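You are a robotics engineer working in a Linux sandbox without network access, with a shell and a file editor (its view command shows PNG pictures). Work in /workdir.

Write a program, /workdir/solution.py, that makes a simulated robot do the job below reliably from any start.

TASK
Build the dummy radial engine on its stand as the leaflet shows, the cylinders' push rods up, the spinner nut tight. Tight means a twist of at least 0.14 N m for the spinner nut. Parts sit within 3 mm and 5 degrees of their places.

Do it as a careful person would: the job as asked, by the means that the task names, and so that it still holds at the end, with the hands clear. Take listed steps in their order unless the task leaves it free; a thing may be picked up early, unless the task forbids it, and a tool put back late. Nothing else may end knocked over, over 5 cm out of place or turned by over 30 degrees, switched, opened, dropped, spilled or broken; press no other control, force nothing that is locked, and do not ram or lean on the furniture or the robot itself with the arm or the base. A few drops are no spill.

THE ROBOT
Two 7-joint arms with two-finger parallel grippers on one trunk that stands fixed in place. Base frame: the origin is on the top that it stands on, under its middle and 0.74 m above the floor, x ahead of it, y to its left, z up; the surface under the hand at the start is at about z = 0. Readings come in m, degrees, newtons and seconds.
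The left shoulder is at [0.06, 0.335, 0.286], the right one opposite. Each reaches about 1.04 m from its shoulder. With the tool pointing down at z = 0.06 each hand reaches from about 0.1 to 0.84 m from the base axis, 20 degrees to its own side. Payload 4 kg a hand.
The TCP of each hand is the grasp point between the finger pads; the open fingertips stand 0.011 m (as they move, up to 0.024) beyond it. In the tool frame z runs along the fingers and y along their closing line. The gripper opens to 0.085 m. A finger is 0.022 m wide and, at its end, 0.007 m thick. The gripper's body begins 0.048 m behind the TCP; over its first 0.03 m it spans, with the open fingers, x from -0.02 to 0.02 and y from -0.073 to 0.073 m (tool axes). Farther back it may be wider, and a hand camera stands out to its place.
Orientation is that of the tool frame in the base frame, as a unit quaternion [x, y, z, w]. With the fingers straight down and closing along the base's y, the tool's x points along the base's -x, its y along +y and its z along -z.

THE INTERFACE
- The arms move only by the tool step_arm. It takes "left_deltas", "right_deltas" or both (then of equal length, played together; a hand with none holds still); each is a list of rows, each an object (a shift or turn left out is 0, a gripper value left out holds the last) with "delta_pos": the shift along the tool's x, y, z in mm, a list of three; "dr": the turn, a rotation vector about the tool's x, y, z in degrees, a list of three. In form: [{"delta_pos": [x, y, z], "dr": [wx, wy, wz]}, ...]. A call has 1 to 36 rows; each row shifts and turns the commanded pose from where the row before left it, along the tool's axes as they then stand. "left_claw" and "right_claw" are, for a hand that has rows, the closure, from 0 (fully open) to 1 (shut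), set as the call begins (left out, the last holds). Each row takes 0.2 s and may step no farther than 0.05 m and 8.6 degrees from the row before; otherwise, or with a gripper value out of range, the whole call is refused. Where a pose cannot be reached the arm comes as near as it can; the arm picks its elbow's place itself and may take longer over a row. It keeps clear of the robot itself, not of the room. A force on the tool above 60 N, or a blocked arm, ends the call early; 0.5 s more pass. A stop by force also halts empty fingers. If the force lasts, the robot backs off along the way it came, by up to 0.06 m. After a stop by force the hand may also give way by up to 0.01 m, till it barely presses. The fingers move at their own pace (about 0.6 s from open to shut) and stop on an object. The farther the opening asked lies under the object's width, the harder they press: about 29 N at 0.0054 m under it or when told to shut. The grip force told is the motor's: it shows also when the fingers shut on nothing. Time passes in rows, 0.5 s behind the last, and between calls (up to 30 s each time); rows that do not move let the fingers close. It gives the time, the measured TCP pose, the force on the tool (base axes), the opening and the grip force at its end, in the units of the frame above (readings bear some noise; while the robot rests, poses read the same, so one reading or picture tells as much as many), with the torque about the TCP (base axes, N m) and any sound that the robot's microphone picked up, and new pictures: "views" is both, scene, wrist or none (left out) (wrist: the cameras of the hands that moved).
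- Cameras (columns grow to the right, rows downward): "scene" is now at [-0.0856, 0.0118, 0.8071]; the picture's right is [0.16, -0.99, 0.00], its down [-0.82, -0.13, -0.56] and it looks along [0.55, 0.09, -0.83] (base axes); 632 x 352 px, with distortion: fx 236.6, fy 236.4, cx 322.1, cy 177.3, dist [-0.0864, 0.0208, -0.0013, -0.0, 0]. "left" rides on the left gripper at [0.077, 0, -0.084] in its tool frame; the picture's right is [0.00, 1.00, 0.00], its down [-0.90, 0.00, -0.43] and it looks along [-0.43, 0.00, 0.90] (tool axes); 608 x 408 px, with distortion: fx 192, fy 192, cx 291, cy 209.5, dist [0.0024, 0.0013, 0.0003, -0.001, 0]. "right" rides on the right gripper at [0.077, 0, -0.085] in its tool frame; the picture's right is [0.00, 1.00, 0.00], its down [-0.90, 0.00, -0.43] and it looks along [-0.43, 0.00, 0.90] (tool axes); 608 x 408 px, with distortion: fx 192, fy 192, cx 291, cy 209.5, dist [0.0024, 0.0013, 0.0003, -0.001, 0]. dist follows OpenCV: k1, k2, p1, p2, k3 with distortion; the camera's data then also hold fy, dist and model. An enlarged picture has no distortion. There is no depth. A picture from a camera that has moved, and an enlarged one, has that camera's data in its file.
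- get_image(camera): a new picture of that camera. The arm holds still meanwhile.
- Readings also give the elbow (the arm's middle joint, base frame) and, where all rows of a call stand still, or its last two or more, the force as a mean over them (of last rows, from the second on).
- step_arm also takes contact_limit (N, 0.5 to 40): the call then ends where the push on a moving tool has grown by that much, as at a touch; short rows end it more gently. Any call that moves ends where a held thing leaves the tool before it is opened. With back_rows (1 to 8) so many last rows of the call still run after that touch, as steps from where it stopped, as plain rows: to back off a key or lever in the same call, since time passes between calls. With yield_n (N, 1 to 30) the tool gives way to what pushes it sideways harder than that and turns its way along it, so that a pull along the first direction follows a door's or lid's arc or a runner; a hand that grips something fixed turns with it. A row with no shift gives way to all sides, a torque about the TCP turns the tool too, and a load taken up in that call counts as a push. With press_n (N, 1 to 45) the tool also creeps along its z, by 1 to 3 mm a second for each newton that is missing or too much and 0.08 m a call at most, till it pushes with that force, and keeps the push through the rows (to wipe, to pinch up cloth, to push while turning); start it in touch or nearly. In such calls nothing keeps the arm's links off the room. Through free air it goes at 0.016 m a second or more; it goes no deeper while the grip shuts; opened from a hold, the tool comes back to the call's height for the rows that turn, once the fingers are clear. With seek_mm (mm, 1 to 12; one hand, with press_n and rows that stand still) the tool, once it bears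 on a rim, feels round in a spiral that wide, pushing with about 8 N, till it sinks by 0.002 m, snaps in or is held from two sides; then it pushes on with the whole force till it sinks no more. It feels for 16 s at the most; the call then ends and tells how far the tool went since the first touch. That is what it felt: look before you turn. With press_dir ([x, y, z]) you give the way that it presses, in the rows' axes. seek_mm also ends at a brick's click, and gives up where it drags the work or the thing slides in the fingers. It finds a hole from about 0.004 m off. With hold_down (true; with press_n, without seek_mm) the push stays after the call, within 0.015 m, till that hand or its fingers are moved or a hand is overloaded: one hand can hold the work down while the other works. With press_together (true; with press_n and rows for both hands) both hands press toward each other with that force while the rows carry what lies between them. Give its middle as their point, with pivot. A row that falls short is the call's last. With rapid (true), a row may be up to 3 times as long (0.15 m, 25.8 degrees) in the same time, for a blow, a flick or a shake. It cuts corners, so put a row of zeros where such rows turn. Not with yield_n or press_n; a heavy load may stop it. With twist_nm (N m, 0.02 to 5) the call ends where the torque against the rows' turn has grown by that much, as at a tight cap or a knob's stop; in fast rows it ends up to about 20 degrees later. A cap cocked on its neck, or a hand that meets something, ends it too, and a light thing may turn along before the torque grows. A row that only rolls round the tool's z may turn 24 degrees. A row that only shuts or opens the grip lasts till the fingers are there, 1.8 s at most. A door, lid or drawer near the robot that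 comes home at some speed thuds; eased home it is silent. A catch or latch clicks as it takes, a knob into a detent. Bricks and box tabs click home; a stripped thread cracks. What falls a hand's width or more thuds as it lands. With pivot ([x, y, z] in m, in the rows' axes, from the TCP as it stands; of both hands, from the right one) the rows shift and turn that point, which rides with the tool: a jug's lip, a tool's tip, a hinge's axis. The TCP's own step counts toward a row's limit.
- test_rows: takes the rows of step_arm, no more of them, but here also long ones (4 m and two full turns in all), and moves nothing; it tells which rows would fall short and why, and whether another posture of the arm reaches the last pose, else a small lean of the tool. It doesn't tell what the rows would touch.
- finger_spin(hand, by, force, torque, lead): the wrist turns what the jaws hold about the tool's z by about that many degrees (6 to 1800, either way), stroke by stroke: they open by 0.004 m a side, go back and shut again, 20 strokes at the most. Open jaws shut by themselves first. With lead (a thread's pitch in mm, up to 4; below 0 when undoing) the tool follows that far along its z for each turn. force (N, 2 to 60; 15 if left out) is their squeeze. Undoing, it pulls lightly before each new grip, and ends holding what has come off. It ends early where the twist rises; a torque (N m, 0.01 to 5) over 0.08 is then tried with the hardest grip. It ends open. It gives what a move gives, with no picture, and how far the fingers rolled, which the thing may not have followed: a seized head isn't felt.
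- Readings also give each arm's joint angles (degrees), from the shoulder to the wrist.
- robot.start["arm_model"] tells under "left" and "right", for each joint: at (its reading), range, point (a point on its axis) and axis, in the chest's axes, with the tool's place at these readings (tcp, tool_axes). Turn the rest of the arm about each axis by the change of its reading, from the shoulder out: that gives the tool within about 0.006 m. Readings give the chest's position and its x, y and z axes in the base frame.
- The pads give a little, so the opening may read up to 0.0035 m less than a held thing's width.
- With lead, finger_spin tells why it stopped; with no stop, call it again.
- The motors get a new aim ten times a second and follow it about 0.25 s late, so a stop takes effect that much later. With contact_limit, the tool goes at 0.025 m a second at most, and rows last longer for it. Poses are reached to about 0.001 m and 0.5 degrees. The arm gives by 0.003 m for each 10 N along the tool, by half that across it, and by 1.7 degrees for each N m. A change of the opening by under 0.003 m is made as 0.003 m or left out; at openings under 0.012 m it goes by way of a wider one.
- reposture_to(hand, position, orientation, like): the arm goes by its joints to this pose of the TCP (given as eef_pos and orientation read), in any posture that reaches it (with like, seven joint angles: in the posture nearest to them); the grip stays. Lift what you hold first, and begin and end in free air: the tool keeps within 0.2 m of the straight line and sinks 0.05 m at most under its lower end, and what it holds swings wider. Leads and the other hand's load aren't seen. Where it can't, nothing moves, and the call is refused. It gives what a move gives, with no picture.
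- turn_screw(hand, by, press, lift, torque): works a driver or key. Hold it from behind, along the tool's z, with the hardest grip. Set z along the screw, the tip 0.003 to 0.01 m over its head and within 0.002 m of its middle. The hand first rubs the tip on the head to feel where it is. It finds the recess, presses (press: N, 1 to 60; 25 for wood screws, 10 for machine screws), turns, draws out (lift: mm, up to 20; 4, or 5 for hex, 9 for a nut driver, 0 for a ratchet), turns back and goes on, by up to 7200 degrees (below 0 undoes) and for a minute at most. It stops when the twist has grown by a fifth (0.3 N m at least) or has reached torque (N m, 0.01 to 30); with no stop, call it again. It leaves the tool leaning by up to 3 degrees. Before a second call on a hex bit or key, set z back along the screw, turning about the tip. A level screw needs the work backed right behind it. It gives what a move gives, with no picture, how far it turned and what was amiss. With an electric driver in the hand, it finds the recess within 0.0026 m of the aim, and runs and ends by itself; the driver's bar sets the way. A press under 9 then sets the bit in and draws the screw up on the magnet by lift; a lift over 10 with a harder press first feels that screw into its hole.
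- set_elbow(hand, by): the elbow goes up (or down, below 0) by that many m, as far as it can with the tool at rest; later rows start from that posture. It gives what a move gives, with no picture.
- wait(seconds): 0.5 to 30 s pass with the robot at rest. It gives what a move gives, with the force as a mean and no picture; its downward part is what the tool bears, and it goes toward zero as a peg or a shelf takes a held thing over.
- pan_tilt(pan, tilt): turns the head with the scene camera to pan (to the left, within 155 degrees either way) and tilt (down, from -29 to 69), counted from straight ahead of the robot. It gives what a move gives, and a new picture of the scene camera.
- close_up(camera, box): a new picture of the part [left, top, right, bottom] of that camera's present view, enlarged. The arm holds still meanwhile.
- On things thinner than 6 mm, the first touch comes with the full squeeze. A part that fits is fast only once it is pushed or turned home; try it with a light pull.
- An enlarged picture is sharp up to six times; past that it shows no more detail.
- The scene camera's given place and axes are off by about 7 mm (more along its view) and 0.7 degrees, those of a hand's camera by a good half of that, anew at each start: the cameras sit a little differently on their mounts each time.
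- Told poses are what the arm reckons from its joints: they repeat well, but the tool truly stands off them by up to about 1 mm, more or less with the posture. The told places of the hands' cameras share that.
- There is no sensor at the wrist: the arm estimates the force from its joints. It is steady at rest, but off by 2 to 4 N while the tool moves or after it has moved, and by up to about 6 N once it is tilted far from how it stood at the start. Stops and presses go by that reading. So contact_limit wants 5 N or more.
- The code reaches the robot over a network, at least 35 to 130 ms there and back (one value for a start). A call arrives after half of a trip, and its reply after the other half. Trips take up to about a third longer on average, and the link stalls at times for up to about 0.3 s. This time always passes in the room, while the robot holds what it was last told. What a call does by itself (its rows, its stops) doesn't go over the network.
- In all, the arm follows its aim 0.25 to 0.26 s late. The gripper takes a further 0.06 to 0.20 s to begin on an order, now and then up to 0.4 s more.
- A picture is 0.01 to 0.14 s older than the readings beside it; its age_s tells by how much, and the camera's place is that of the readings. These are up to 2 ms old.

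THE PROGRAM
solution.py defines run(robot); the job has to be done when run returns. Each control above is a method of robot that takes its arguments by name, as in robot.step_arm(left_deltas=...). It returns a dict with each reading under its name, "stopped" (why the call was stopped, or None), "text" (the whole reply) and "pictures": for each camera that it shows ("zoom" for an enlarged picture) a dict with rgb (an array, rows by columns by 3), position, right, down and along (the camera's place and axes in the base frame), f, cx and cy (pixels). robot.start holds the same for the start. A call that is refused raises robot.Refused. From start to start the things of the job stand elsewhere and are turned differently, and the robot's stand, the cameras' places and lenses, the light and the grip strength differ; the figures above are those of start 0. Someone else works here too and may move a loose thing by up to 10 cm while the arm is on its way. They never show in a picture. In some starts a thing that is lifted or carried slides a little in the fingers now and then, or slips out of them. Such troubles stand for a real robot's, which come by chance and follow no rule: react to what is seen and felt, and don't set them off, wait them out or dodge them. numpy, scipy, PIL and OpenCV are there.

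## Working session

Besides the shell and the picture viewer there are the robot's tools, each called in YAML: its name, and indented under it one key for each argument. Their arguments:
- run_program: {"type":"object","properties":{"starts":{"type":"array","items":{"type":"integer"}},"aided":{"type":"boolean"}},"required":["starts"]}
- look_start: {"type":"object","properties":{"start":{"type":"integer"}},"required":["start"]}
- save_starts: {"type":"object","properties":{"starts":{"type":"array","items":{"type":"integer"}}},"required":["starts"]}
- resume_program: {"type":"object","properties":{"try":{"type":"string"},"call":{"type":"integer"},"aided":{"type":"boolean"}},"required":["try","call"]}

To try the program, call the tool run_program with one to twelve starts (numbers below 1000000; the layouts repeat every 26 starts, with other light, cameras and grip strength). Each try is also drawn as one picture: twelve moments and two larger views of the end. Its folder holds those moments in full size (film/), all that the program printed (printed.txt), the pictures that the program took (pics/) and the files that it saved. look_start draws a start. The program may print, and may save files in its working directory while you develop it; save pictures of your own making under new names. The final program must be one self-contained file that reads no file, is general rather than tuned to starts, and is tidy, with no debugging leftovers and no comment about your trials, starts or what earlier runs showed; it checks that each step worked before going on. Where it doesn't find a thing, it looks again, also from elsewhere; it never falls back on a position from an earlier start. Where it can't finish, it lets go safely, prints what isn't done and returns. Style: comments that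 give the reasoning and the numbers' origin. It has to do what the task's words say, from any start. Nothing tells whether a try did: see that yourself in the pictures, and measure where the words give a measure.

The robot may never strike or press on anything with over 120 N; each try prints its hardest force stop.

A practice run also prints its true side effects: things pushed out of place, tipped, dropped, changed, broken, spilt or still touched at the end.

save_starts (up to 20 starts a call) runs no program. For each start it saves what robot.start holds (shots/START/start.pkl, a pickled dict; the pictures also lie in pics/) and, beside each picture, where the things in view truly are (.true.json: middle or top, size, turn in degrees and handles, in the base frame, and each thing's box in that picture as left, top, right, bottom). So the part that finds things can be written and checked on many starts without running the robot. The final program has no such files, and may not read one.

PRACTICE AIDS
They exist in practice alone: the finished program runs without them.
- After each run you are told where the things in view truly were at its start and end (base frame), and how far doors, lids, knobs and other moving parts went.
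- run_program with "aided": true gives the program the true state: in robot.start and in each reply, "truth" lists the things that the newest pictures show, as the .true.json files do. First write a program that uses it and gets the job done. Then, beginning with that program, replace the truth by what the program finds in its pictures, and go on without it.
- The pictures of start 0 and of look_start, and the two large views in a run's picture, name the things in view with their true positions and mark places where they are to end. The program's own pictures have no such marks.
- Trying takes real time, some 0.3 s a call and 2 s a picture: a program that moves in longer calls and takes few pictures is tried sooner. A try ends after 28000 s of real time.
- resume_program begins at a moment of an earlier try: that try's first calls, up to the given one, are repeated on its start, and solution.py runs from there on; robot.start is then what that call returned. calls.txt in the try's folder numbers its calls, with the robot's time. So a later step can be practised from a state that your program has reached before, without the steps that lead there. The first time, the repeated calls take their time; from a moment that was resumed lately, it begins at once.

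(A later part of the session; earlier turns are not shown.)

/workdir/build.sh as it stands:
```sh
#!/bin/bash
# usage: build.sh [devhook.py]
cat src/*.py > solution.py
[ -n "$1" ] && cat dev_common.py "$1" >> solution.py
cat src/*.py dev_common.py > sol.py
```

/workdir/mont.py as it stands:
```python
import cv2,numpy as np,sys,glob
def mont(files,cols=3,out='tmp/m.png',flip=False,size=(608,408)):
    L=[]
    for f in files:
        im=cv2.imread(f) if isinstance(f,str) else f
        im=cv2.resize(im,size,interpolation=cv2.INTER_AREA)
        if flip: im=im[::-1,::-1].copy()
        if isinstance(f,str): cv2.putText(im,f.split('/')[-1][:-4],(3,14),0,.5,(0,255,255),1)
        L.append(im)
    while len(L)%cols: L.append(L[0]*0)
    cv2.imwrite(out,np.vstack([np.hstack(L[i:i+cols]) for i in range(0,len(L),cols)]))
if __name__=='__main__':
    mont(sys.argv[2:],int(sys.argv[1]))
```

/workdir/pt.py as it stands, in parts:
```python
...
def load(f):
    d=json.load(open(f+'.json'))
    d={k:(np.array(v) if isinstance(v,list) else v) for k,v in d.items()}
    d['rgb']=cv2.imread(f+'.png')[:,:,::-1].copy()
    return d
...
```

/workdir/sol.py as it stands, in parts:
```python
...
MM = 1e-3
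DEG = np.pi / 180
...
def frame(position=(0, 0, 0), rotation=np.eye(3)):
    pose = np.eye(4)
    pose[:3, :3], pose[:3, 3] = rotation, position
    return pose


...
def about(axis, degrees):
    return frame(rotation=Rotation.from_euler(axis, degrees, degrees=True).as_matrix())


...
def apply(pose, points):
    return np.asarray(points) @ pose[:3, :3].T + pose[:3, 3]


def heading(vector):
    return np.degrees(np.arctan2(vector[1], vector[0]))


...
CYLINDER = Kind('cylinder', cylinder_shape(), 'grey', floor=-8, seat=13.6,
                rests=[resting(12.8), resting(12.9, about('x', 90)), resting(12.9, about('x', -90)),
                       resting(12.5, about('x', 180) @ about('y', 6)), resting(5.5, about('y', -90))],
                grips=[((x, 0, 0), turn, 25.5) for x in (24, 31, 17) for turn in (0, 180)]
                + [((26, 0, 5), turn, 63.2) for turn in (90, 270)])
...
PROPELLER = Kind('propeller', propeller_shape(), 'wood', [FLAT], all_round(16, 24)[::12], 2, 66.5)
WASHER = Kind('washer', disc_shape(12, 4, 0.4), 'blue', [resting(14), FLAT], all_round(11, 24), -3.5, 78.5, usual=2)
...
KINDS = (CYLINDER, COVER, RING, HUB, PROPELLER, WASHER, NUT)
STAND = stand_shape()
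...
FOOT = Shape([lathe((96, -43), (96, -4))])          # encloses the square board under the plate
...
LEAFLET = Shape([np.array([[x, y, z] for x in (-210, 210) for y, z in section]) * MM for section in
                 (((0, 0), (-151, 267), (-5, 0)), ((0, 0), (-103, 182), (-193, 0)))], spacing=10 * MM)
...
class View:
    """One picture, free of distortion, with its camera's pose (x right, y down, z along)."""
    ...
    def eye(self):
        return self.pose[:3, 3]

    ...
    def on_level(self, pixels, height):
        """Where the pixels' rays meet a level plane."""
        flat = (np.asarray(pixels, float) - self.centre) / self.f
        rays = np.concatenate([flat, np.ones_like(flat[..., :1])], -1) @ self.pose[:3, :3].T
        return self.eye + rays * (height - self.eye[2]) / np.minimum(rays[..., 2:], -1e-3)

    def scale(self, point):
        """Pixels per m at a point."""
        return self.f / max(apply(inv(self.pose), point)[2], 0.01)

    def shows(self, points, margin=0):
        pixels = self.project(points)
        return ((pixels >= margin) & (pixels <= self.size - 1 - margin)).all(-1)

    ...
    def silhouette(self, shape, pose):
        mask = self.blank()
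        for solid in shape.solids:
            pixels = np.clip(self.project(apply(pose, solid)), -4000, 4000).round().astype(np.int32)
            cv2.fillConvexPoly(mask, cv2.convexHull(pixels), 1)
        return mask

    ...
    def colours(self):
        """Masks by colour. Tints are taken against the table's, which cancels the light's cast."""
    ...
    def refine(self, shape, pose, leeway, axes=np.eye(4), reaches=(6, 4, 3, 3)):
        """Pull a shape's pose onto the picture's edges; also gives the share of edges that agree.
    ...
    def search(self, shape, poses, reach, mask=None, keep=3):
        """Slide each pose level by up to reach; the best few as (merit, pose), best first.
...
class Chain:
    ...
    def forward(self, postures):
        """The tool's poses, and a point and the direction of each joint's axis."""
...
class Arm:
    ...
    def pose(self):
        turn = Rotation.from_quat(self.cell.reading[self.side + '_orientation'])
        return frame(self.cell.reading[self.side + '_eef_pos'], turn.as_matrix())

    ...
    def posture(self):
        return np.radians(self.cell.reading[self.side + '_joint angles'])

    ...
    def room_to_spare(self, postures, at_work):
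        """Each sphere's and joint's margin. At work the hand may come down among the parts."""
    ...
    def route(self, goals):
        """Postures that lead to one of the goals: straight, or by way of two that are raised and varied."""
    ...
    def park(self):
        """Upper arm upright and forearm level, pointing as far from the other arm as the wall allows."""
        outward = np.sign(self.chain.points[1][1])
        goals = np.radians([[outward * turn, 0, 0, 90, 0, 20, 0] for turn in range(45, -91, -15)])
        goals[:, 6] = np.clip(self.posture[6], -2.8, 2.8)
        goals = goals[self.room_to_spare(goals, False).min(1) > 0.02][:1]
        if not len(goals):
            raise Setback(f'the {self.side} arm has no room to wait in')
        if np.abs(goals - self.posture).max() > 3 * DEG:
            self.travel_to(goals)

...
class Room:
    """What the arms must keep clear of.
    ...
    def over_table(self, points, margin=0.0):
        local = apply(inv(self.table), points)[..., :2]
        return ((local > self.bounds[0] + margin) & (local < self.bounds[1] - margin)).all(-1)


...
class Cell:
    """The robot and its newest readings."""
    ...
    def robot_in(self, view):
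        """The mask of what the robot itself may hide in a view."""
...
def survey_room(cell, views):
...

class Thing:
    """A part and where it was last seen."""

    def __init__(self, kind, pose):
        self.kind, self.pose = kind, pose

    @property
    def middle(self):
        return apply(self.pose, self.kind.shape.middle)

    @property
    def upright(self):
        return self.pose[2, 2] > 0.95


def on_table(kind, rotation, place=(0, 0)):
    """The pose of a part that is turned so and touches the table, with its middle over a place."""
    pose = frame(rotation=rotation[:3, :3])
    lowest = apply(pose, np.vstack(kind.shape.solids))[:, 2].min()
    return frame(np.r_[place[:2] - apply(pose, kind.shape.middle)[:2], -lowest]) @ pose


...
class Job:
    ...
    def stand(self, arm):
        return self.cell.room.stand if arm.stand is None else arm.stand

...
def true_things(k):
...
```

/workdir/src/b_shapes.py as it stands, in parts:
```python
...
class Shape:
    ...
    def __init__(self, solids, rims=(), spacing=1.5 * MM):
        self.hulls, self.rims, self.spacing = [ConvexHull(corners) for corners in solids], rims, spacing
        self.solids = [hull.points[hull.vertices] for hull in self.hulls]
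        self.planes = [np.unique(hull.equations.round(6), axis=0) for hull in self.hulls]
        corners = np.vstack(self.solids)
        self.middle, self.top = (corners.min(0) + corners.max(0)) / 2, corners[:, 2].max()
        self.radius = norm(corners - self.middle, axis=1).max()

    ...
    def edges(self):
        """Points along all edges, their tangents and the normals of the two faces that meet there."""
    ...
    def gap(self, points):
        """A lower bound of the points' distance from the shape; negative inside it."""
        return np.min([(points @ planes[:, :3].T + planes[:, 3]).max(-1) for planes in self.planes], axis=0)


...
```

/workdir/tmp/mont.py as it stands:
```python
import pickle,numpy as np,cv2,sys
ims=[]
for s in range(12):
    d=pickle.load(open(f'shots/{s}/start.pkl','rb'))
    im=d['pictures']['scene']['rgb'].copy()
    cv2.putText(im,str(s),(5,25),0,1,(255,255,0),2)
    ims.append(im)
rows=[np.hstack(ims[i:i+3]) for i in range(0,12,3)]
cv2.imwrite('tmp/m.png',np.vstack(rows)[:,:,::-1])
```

```bash
cd /workdir && python - <<'E'
p='src/b_shapes.py'; s=open(p).read()
s=s.replace('''        self.planes = [np.unique(hull.equations.round(6), axis=0) for hull in self.hulls]
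''','''        # The sides of each solid's bounding box count as faces too: that keeps gap() tight at sharp edges.
        sides = np.vstack([np.eye(3), -np.eye(3)])
        boxes = [np.column_stack([sides, -(solid @ sides.T).max(0)]) for solid in self.solids]
        self.planes = [np.unique(np.vstack([hull.equations, bounds]).round(6), axis=0)
                       for hull, bounds in zip(self.hulls, boxes)]
''')
open(p,'w').write(s)
p='src/d_arm.py'; s=open(p).read()
s=s.replace('''        outward = np.sign(self.chain.points[1][1])
        goals = np.radians([[outward * turn, 0, 0, 90, 0, 20, 0] for turn in range(45, -91, -15)])
''','''        goals = np.radians([[inward, 0, 0, 90, 0, 20, 0] for inward in range(-30, 91, 15)])
''')
s=s.replace("goals[self.room_to_spare(goals, False).min(1) > 0.02][:1]","goals[self.room_to_spare(goals, False).min(1) > 0.015][:1]")
s=s.replace('''        if np.abs(goals - self.posture).max() > 3 * DEG:
''','''        if norm(self.chain.forward(goals)[0][0, :3, 3] - self.pose[:3, 3]) > 0.05:
''')
open(p,'w').write(s)
E
./build.sh dev_d.py; cat > /tmp/t.py <<'E'
import sys; sys.path.insert(0,'/workdir')
from sol import *
import sol; sol.log=lambda *a:None
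for k in range(26):
    class R:
        Refused=ValueError
        start=pickle.load(open(f'shots/{k}/start.pkl','rb'))
    cell=Cell(R); v=View(R.start['pictures']['scene']); cell.room=survey_room(cell,[v])
    out=[]
    for arm in sorted(cell.arms, key=lambda arm: norm(arm.chain.points[1] - cell.room.stand[:3, 3])):
        def tt(goals,arm=arm):
            p=arm.route(goals); out.append((arm.side,int(round(np.degrees(goals[0,0]))),len(p),float(arm.room_to_spare(arm.posture[None],False).min().round(3)))); cell.reading[arm.side+'_joint angles']=np.degrees(p[-1])
        arm.travel_to=tt
        try: arm.park()
        except Setback as e: out.append(e)
    print(k,out)
E
python /tmp/t.py
```

```text
0 [('left', -30, 2, 0.087), ('right', -30, 2, 0.164)]
1 [('left', -30, 2, 0.167), ('right', 0, 2, 0.059)]
2 [('left', -30, 2, 0.1), ('right', -30, 2, 0.183)]
3 [('left', -30, 2, 0.17), ('right', 0, 2, 0.082)]
4 [('left', -30, 2, 0.175), ('right', 0, 2, 0.058)]
5 [('left', -30, 2, 0.189), ('right', 0, 2, 0.045)]
6 [('left', -30, 2, 0.163), ('right', 0, 2, 0.075)]
7 [('left', -30, 2, 0.158), ('right', 0, 2, 0.087)]
8 [('left', -30, 2, 0.099), ('right', 0, 2, 0.074)]
9 [('left', -30, 2, 0.172), ('right', 0, 2, 0.059)]
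10 [('left', -30, 2, 0.11), ('right', 0, 2, 0.1)]
11 [('left', -30, 2, 0.172), ('right', 0, 2, 0.075)]
12 [('right', -30, 2, 0.137), ('left', 0, 2, 0.098)]
13 [('right', -30, 2, 0.181), ('left', 0, 2, 0.104)]
14 [('left', -30, 2, 0.201), ('right', 0, 2, 0.091)]
15 [('left', -30, 2, 0.172), ('right', 0, 2, 0.054)]
16 [('left', -30, 2, 0.185), ('right', 0, 2, 0.071)]
17 [('right', -30, 2, 0.103), ('left', 0, 2, 0.029)]
18 [('left', -30, 2, 0.148), ('right', 0, 2, 0.108)]
19 [('right', -30, 2, 0.183), ('left', 0, 2, 0.093)]
20 [('right', -30, 2, 0.169), ('left', 0, 2, 0.074)]
21 [('left', -30, 2, 0.148), ('right', 0, 2, 0.081)]
22 [('left', -30, 2, 0.159), ('right', 0, 2, 0.044)]
23 [('left', -30, 2, 0.177), ('right', 0, 2, 0.094)]
24 [('left', -30, 2, 0.165), ('right', 0, 2, 0.085)]
25 [('left', -30, 2, 0.167), ('right', 0, 2, 0.008)]
```

```bash
cd /workdir && python - <<'E'
from sol import *
from mont import mont
import glob
ims=[]
for k in (28,39):
    r=pickle.load(open(f'runs/016_start{k}/survey.pkl','rb'))
    print(k,[(z['rgb'].shape,round(z['f'])) for z in r['zooms']])
    ims+=[r['whole']['rgb'][...,::-1].copy()]+[z['rgb'][...,::-1].copy() for z in r['zooms']][:8]
mont(ims,3,'tmp/m1.png',size=(632,352))
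E
```

```text
28 [((351, 632, 3), 1377), ((351, 632, 3), 1426), ((351, 632, 3), 1423), ((351, 632, 3), 1459), ((351, 632, 3), 1435), ((351, 632, 3), 1410), ((351, 632, 3), 1373), ((351, 632, 3), 1291)]
39 [((351, 632, 3), 1458), ((351, 632, 3), 1483), ((351, 632, 3), 1512), ((351, 632, 3), 1208), ((351, 632, 3), 1519), ((351, 632, 3), 1522), ((351, 632, 3), 1512), ((351, 632, 3), 1492), ((351, 632, 3), 1466), ((351, 632, 3), 1381)]
```

View /workdir/tmp/m1.png

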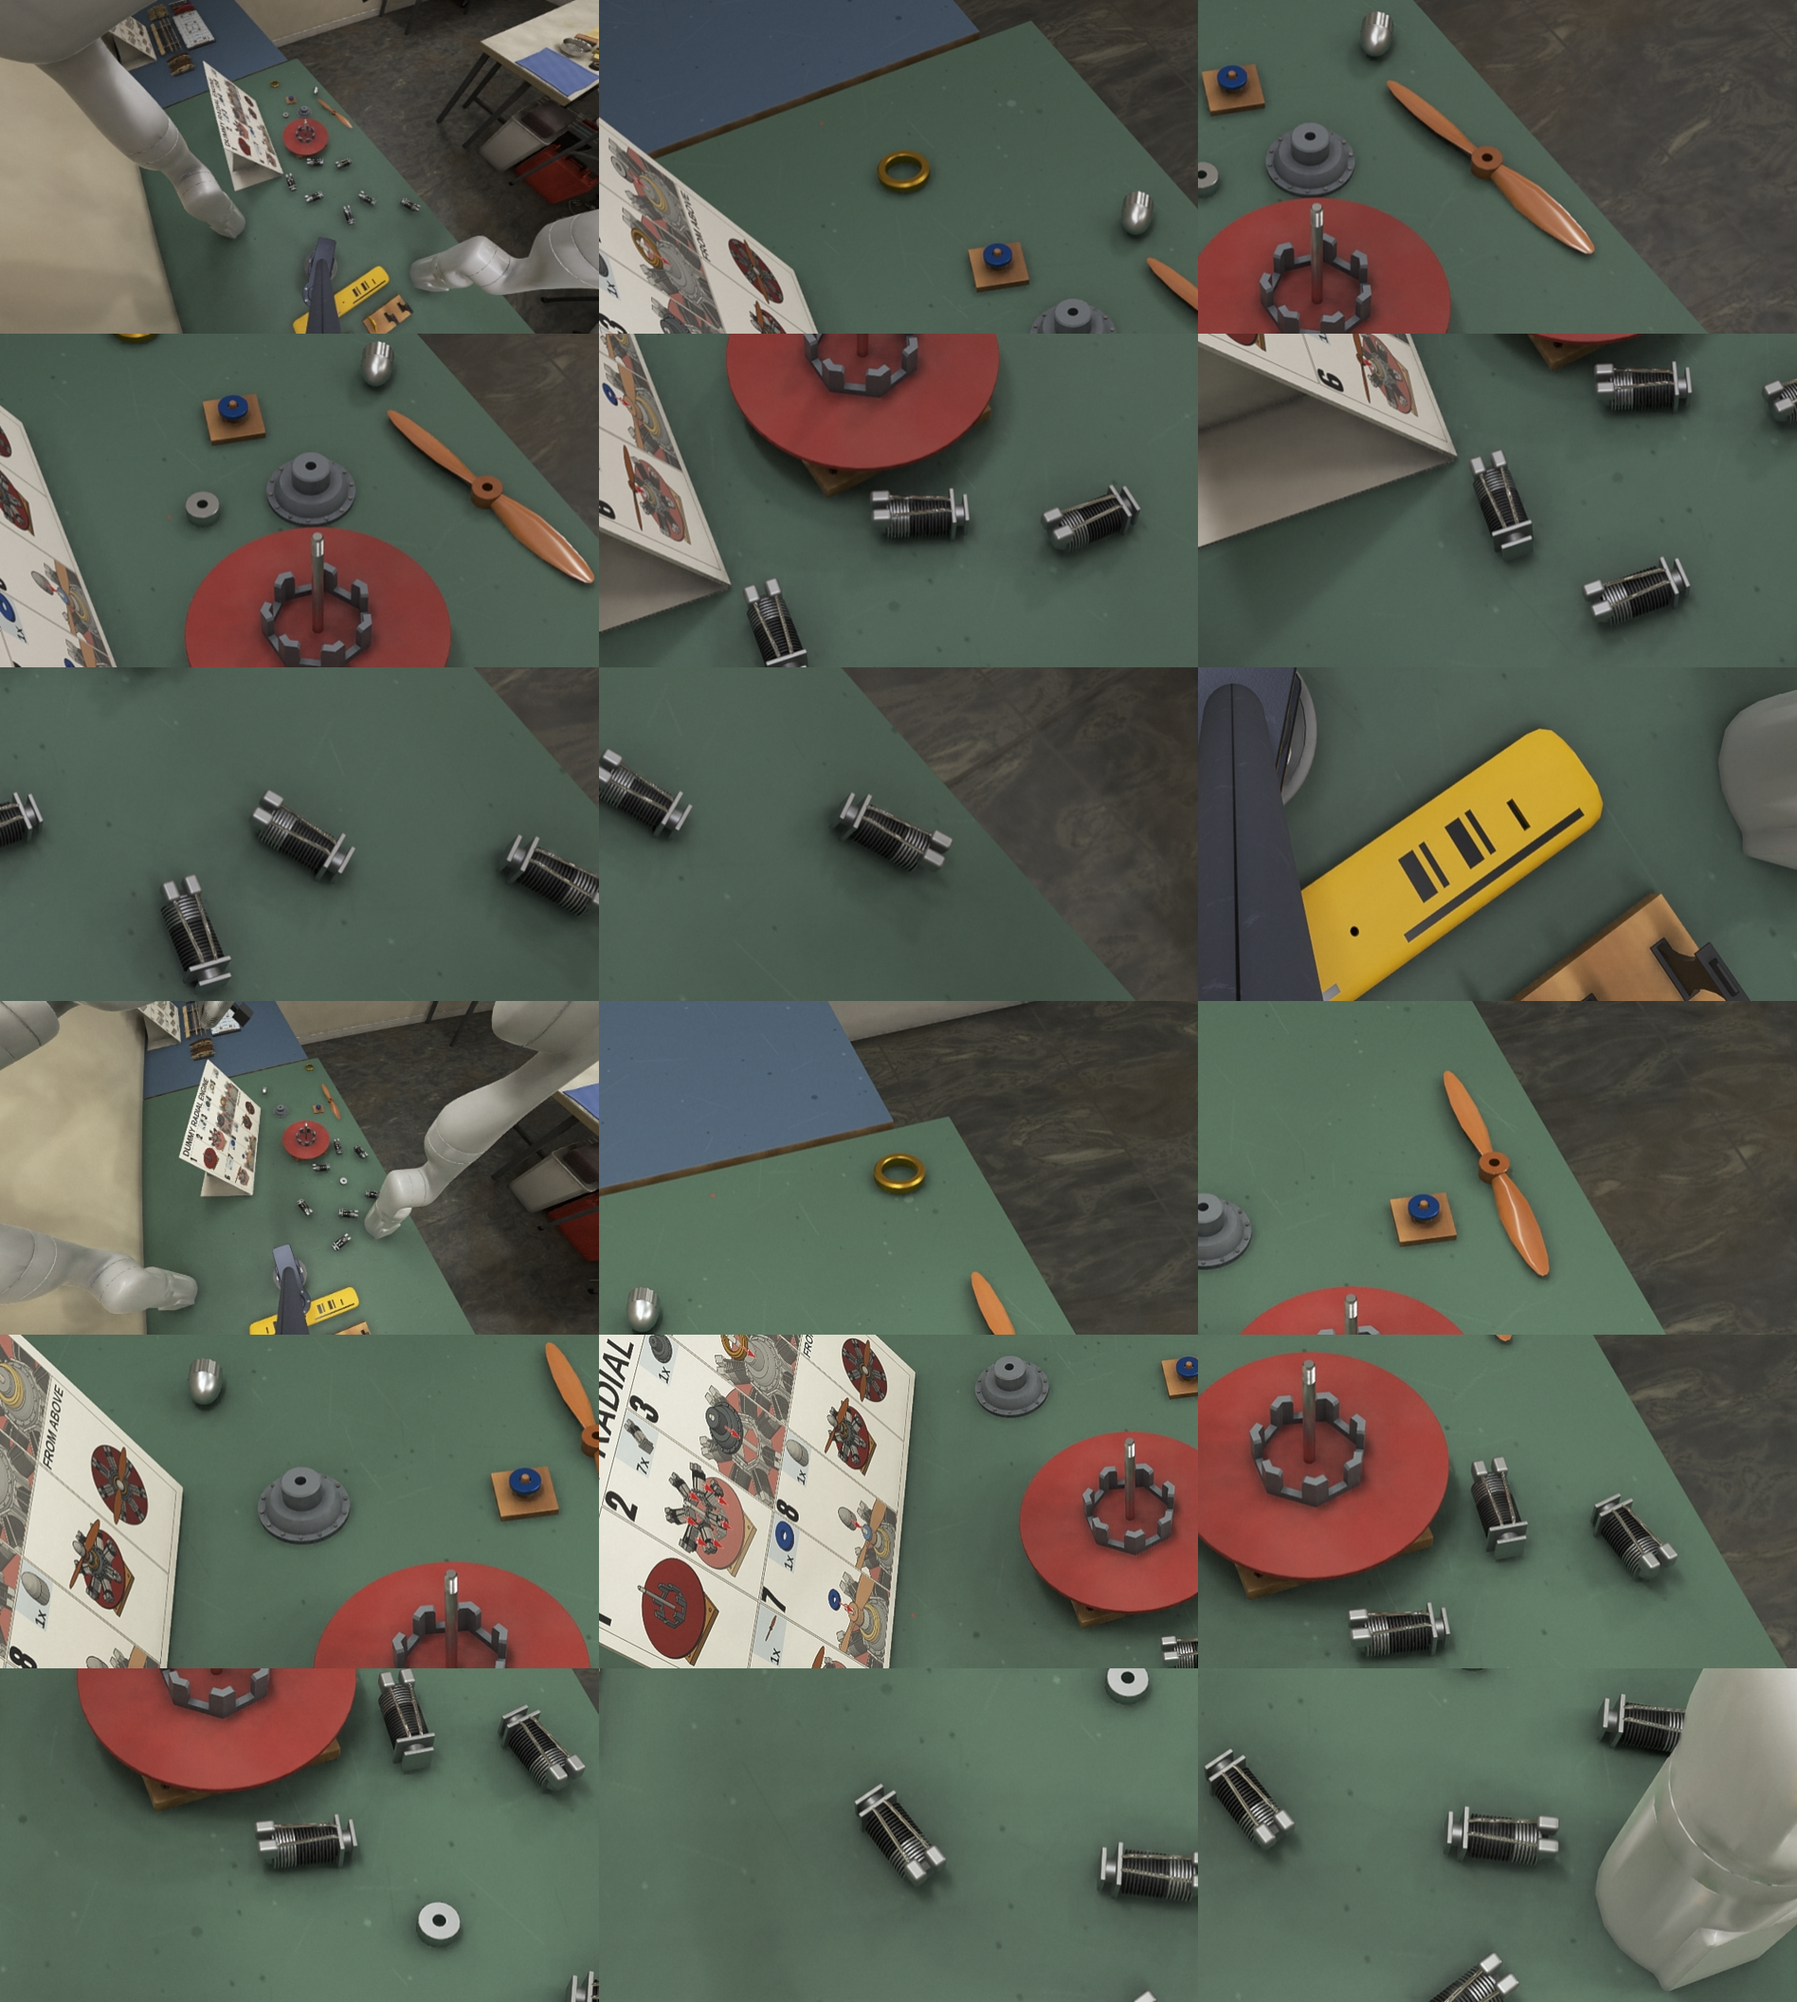

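```bash
cd /workdir && cat > /tmp/t.py <<'E'
import sys; sys.path.insert(0,'/workdir')
from sol import *
from mont import mont
ims=[]
for k,ii in ((28,(0,2)),(39,(1,7)),(30,(2,3,4)),(34,(3,4)),(38,(0,)),(46,(0,1))):
    r=pickle.load(open(f'runs/016_start{k}/survey.pkl','rb'))
    for i in ii:
        v=View(r['zooms'][i]); im=v.rgb[...,::-1].copy()
        o=np.zeros_like(im)
        for n,c in (('table',(0,70,0)),('grey',(200,200,200)),('wood',(0,100,200)),('gold',(0,255,255)),('blue',(255,0,0)),('red',(0,0,255))): o[v.colours[n]]=c
        ims+=[im,o]
mont(ims,4,'tmp/m1.png',size=(474,264))
E
python /tmp/t.py
```

```text
(no output)
```

View /workdir/tmp/m1.png

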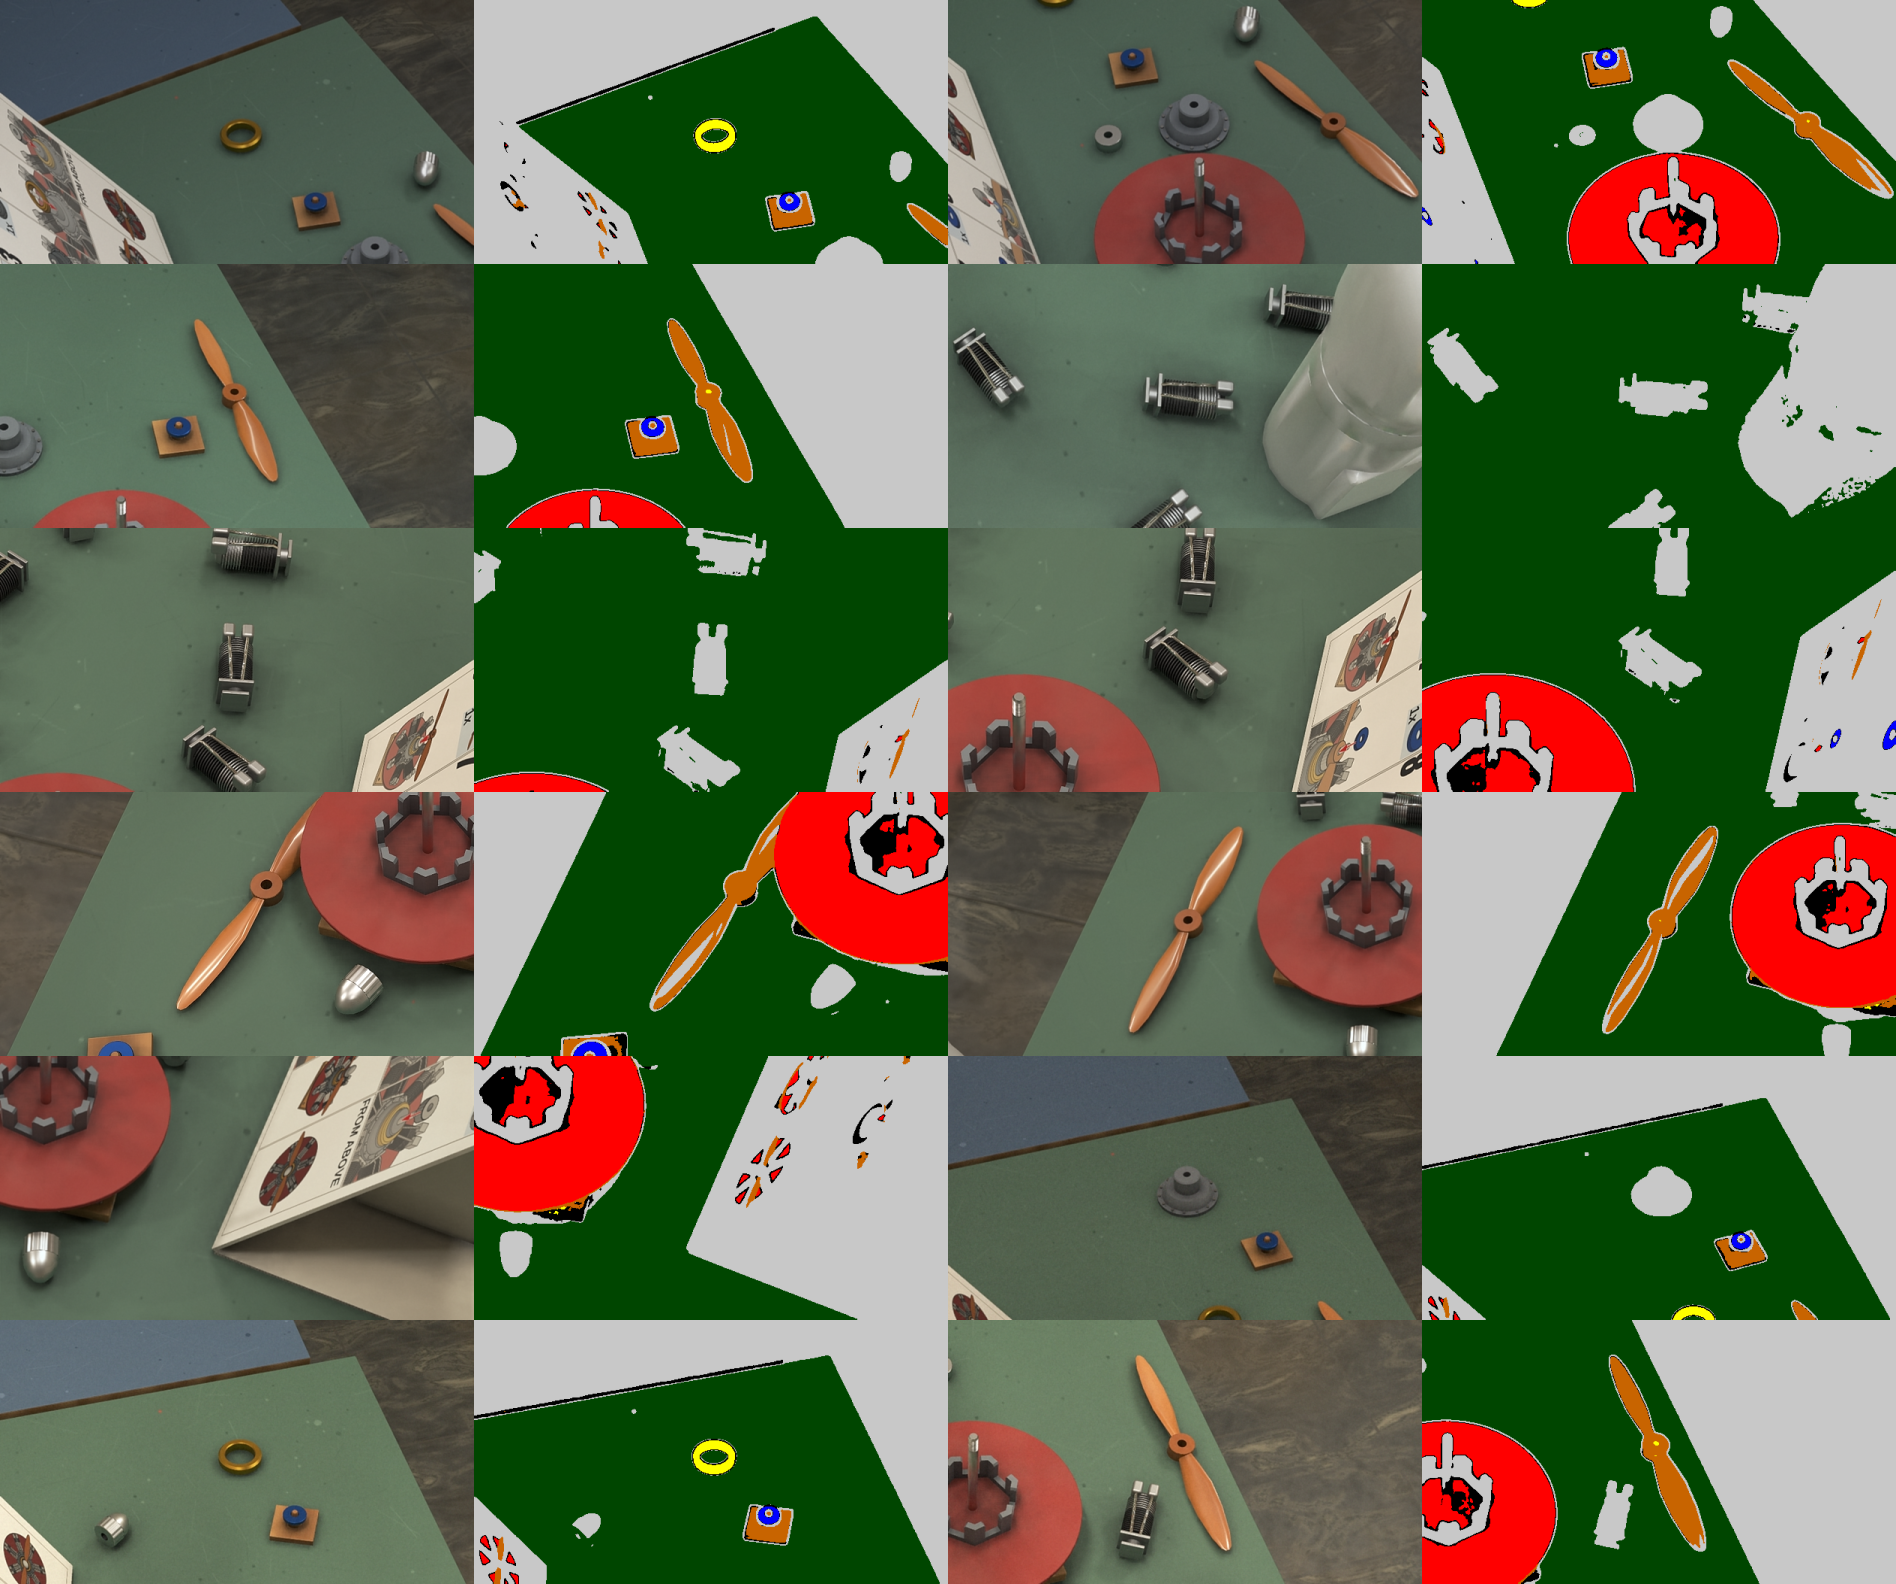

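```bash
cd /workdir && cat >> src/f_survey.py <<'E'


# ---------------------------------------------------------------- finding the parts

class Thing:
    """A part, where it was last seen, and how well the picture bore that out."""

    def __init__(self, kind, pose, merit=0.0):
        self.kind, self.pose, self.merit = kind, pose, merit

    @property
    def middle(self):
        return apply(self.pose, self.kind.shape.middle)

    @property
    def upright(self):
        return self.pose[2, 2] > 0.95


def blobs(view, mask, least_area=120 * MM ** 2):
    """The patches of a mask that are big enough for a part: (mask, place on the table, size)."""
    closed = cv2.morphologyEx(mask.astype(np.uint8), cv2.MORPH_CLOSE, np.ones((3, 3), np.uint8))
    count, labels, stats, centres = cv2.connectedComponentsWithStats(closed)
    places = view.on_level(centres, 0.012)
    scales = [view.scale(place) for place in places]
    return [(labels == k, places[k], stats[k, 2:4].max() / scales[k]) for k in range(1, count)
            if stats[k, cv2.CC_STAT_AREA] > max(least_area * scales[k] ** 2, 8)]


def identify(view, blob, hidden, kinds=KINDS):
    """The part and the pose that best explain a blob; None if nothing fits."""
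    found = []
    for kind in kinds:
        colour = view.colours[kind.colour]
        for _, place, size in blobs(view, colour & blob, 80 * MM ** 2)[:3]:
            mask = np.where(hidden, 0.4, colour if kind is WASHER else ~view.colours['table'])
            reach = np.clip(abs(size / 2 - kind.shape.radius) + 8 * MM, 0.012, 0.06)
            for k, rest in enumerate(kind.rests):
                round_about_z = kind not in (CYLINDER, PROPELLER) and abs(rest[2, 2]) > 0.95
                turns = [0] if round_about_z else range(0, 180, 3) if kind is PROPELLER else range(0, 360, 10)
                centred = frame(-apply(rest, kind.shape.middle) * [1, 1, 0]) @ rest
                poses = [frame(place * [1, 1, 0]) @ about('z', turn) @ centred for turn in turns]
                # A part lies in an unusual way only after a fall, so that has to fit clearly better.
                found += [(merit - 0.1 * (k >= kind.usual), kind, pose, round_about_z)
                          for merit, pose in view.search(kind.shape, poses, reach, mask, keep=1)]
    if not found:
        return None
    merit, kind, pose, round_about_z = max(found, key=lambda item: item[0])
    pose, share = view.refine(kind.shape, pose, (2, 2, 0, 0, 0, 0 if round_about_z else 4))
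    RIVALS[:] = [round(share, 2)] + [(f[1].name[:3], round(f[0], 2)) for f in sorted(found, key=lambda item: -item[0])[1:3]]  # DEV
    return Thing(kind, pose, merit)
E
python - <<'E'
p='/workdir/src/g_plan.py'; s=open(p).read()
s=s[:s.index('class Thing:')]+s[s.index('def on_table('):]
open(p,'w').write(s)
E
echo 'RIVALS = []' >> dev_common.py
cat > t_id.py <<'E'
from sol import *
import time,sys,glob
def cell_of(k,r):
    class R:
        Refused=ValueError
        start={**pickle.load(open(f'shots/{k%26}/start.pkl','rb')),**r['reading']}
    c=Cell(R); c.room=Room(*r['room']); return c
if __name__=='__main__':
  for k in (28,30,34,38,39,46):
    r=pickle.load(open(f'runs/016_start{k}/survey.pkl','rb')); cell=cell_of(k,r); room=cell.room
    T,_=true_things(k); done=set(); t0=time.time()
    for z in r['zooms']:
        v=View(z)
        hidden=cell.robot_in(v)|(v.silhouette(LEAFLET,room.leaflet)>0)|(v.silhouette(STAND,room.stand)>0)|(v.silhouette(FOOT,room.stand)>0)
        px=np.stack(np.meshgrid(*map(np.arange,v.size)),-1)
        hidden|=~room.over_table(v.on_level(px,0),0.005)
        for m,p,s in blobs(v,~v.colours['table']&~hidden):
            if not v.shows(p,v.scale(p)*min(s/2+.005,.05)): continue
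            near=min(T,key=lambda t:norm(t.middle-p)); d=norm(near.middle-p)
            if d<.05 and id(near) in done: continue
            th=identify(v,m,hidden)
            if th is None: print('   none',round(s,3)); continue
            near=min(T,key=lambda t:norm(t.middle-th.middle)); d=norm(near.middle-th.middle)
            if d<.03: done.add(id(near))
            ok=d<.03 and near.kind is th.kind
            dy=(heading(th.pose[:3,0])-heading(near.pose[:3,0])+180)%360-180
            if not ok or th.merit<1.15 or th.merit-max([x[1] for x in RIVALS[1:]]+[0])<.12 or (th.kind is CYLINDER and abs(dy)>5):
                print(k,'ok ' if ok else 'BAD',th.kind.name,round(th.merit,2),RIVALS,((th.middle-near.middle)/MM).round(),round(dy),th.upright)
    print(k,'missed',[t.kind.name for t in T if id(t) not in done],round(time.time()-t0))
E
./build.sh && python t_id.py
```

```text
28 BAD spinner nut 0.57 [np.float64(0.57), ('cyl', 0.51), ('cyl', 0.46)] [-83. 142.   8.] 156 False
28 ok  spinner nut 1.19 [np.float64(0.77), ('spi', 1.13), ('dri', 1.01)] [29. -2. -0.] 175 False
28 BAD washer 1.27 [np.float64(0.8), ('was', 1.27), ('dri', 0.86)] [ 40.   6. -14.] -26 True
28 BAD cylinder 0.84 [np.float64(0.41), ('spi', 0.82), ('cyl', 0.78)] [-21. -59.  10.] -6 True
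28 ok  propeller 1.18 [np.float64(0.76), ('dri', 1.17), ('cyl', 0.87)] [24. -3.  0.] 179 True
28 BAD drive hub 1.17 [np.float64(0.88), ('spi', 0.81), ('dri', 0.81)] [25. -5. -0.] 125 True
28 BAD washer 1.28 [np.float64(0.78), ('was', 1.28), ('dri', 0.86)] [ 40.   6. -14.] -26 True
28 BAD drive hub 0.73 [np.float64(0.78), ('spi', 0.61), ('cyl', 0.52)] [86. 78. -3.] -96 False
28 ok  cylinder 1.0 [np.float64(0.94), ('cyl', 0.96), ('spi', 0.9)] [15. -4. -0.] 0 True
28 ok  cylinder 1.1 [np.float64(0.58), ('cyl', 1.07), ('cyl', 1.02)] [13. -0. -0.] -6 True
28 BAD spinner nut 0.8 [np.float64(0.66), ('dri', 0.78), ('dri', 0.76)] [  4. -32.  -2.] 132 False
28 BAD drive hub 0.77 [np.float64(0.48), ('spi', 0.71), ('cov', 0.65)] [-254.  -79.   -3.] -168 False
28 missed ['washer'] 30
30 ok  cylinder 1.06 [np.float64(0.82), ('spi', 0.89), ('spi', 0.87)] [-14.  -5.   0.] 1 True
30 ok  cylinder 1.11 [np.float64(0.81), ('spi', 0.96), ('cyl', 0.91)] [-13.  -8.  -0.] 0 True
30 ok  cylinder 1.0 [np.float64(0.73), ('cyl', 0.94), ('spi', 0.89)] [-13. -11.  -0.] 1 True
30 BAD drive hub 1.02 [np.float64(0.58), ('pro', 1.01), ('spi', 0.8)] [-7. -6.  0.] -166 True
30 ok  spinner nut 0.93 [np.float64(0.74), ('dri', 0.91), ('dri', 0.84)] [-6. -6. -0.] -178 False
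30 ok  washer 1.51 [np.float64(0.97), ('was', 1.47), ('cov', 0.83)] [  1.  -3. -14.] 159 True
30 ok  drive hub 1.6 [np.float64(0.93), ('spi', 1.5), ('spi', 0.95)] [-2. -5. -0.] -132 True
30 missed [] 16
34 ok  cylinder 1.15 [np.float64(0.91), ('spi', 0.97), ('cyl', 0.97)] [ 1. -2. -0.] 1 True
34 ok  cylinder 1.15 [np.float64(0.87), ('spi', 1.08), ('spi', 1.0)] [ 1. -3. -0.] 0 True
34 ok  cylinder 1.03 [np.float64(0.78), ('spi', 0.93), ('spi', 0.92)] [ 2. -1.  0.] 4 True
34 ok  cylinder 1.07 [np.float64(0.85), ('cyl', 1.01), ('cyl', 0.85)] [ 4. -1. -0.] 1 True
34 BAD cylinder 0.72 [np.float64(0.32), ('cyl', 0.63), ('cyl', 0.63)] [-66.  -1.   9.] -5 True
34 ok  propeller 1.22 [np.float64(0.57), ('dri', 1.12), ('cyl', 0.94)] [ 3. -2.  0.] 180 True
34 BAD spinner nut 0.58 [np.float64(0.57), ('dri', 0.58), ('spi', 0.51)] [-117.  -94.   -3.] 61 False
34 ok  spinner nut 1.04 [np.float64(0.59), ('dri', 1.0), ('spi', 0.99)] [14.  1.  4.] 172 True
34 ok  washer 1.47 [np.float64(0.95), ('was', 1.45), ('cyl', 0.83)] [  9.   3. -14.] 164 True
34 missed [] 23
38 BAD cover 0.62 [np.float64(0.24), ('dri', 0.6), ('spi', 0.54)] [31. -6. -1.] -2 True
38 BAD washer 1.19 [np.float64(0.85), ('was', 1.18), ('dri', 0.81)] [ 34.  -2. -14.] -2 True
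38 BAD cylinder 0.82 [np.float64(0.42), ('cyl', 0.81), ('spi', 0.8)] [-65.  -8.   7.] 178 False
38 ok  propeller 1.19 [np.float64(0.84), ('dri', 1.14), ('cyl', 0.86)] [16.  3. -0.] -1 True
38 BAD spinner nut 0.77 [np.float64(0.67), ('dri', 0.66), ('cov', 0.6)] [ 4. 14.  8.] 2 False
38 BAD spinner nut 0.77 [np.float64(0.65), ('dri', 0.61), ('dri', 0.54)] [ 4. 15.  8.] -23 False
38 BAD spinner nut 0.88 [np.float64(0.7), ('dri', 0.83), ('dri', 0.81)] [37. -8. -2.] -6 False
38 ok  spinner nut 1.05 [np.float64(0.81), ('dri', 0.96), ('dri', 0.91)] [14.  3. -0.] -177 False
38 BAD drive hub 0.64 [np.float64(0.59), ('spi', 0.62), ('cyl', 0.53)] [46. 83.  7.] 7 False
38 BAD drive hub 0.64 [np.float64(0.58), ('spi', 0.6), ('cyl', 0.57)] [-6. 91.  7.] 9 False
38 ok  cylinder 1.13 [np.float64(0.66), ('cyl', 0.97), ('cyl', 0.94)] [13.  4. -0.] -6 True
38 BAD spinner nut 0.64 [np.float64(0.72), ('spi', 0.63), ('dri', 0.59)] [28.  3. -3.] -34 False
38 ok  cylinder 1.28 [np.float64(0.87), ('cyl', 1.21), ('cyl', 1.08)] [12.  2. -0.] 0 True
38 BAD drive hub 0.96 [np.float64(0.71), ('spi', 0.77), ('cyl', 0.67)] [-322.   45.   -3.] 178 False
38 missed ['washer'] 34
39 BAD spinner nut 0.37 [np.float64(0.45), ('cyl', 0.3), ('cyl', 0.29)] [ 62. -11.   8.] -163 False
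39 ok  spinner nut 1.11 [np.float64(0.82), ('dri', 1.09), ('spi', 1.05)] [ -7. -15.  -0.] 3 False
39 ok  washer 1.29 [np.float64(0.91), ('was', 1.28), ('pro', 1.24)] [  6. -19. -14.] 10 True
39 BAD spinner nut 0.64 [np.float64(0.56), ('spi', 0.62), ('dri', 0.62)] [20. 84. -2.] -49 False
39 BAD drive hub 0.69 [np.float64(0.68), ('dri', 0.63), ('spi', 0.58)] [-18.   8.  -3.] -89 False
39 BAD drive hub 0.66 [np.float64(0.65), ('cyl', 0.57), ('spi', 0.55)] [-189.  147.   -2.] 51 False
39 ok  cylinder 1.15 [np.float64(0.86), ('cyl', 0.94), ('spi', 0.9)] [ -3. -10.  -0.] 1 True
39 ok  cylinder 1.12 [np.float64(0.82), ('spi', 0.99), ('cyl', 0.98)] [-3. -9. -0.] -1 True
39 ok  cylinder 1.14 [np.float64(0.78), ('cyl', 1.08), ('spi', 1.01)] [-2. -8. -0.] -1 True
39 BAD drive hub 0.94 [np.float64(0.61), ('spi', 0.84), ('spi', 0.67)] [-182.  100.   -3.] -107 False
39 missed ['cylinder'] 26
46 BAD spinner nut 0.41 [np.float64(0.54), ('dri', 0.39), ('cyl', 0.35)] [  57. -154.   -3.] -165 False
46 BAD washer 1.3 [np.float64(0.89), ('was', 1.28), ('dri', 0.84)] [ 39.  -9. -14.] 25 True
46 ok  spinner nut 1.01 [np.float64(0.79), ('dri', 0.99), ('dri', 0.94)] [24. -2. -0.] -9 False
46 BAD drive hub 1.17 [np.float64(0.72), ('cyl', 0.86), ('spi', 0.85)] [21. -8. -0.] 0 True
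46 BAD drive hub 0.47 [np.float64(0.54), ('cyl', 0.46), ('spi', 0.43)] [36. 47. -2.] 93 False
46 ok  cylinder 1.34 [np.float64(0.91), ('cyl', 1.29), ('cyl', 1.14)] [20. -6.  0.] 0 True
46 BAD spinner nut 0.75 [np.float64(0.48), ('spi', 0.74), ('cyl', 0.69)] [-17.  63.  -0.] 90 False
46 BAD washer 1.3 [np.float64(0.89), ('was', 1.29), ('dri', 0.84)] [ 39.  -9. -14.] 25 True
46 BAD spinner nut 0.8 [np.float64(0.7), ('cyl', 0.47), ('dri', 0.37)] [6. 0. 7.] -79 False
46 BAD drive hub 0.78 [np.float64(0.73), ('spi', 0.67), ('cyl', 0.66)] [-120.  126.   -2.] 88 False
46 BAD drive hub 0.56 [np.float64(0.32), ('spi', 0.48), ('cyl', 0.47)] [39. 46. -3.] -83 False
46 BAD drive hub 0.52 [np.float64(0.3), ('cyl', 0.45), ('spi', 0.42)] [40. 46. -3.] 106 False
46 BAD spinner nut 0.79 [np.float64(0.38), ('dri', 0.73), ('spi', 0.67)] [ -9. -71.  -2.] -157 False
46 ok  cylinder 1.11 [np.float64(0.79), ('cyl', 1.08), ('spi', 0.99)] [15. -7.  0.] 0 True
46 BAD drive hub 0.83 [np.float64(0.41), ('cov', 0.74), ('cov', 0.64)] [-150.  102.   -3.] -86 False
46 missed ['washer'] 32
```

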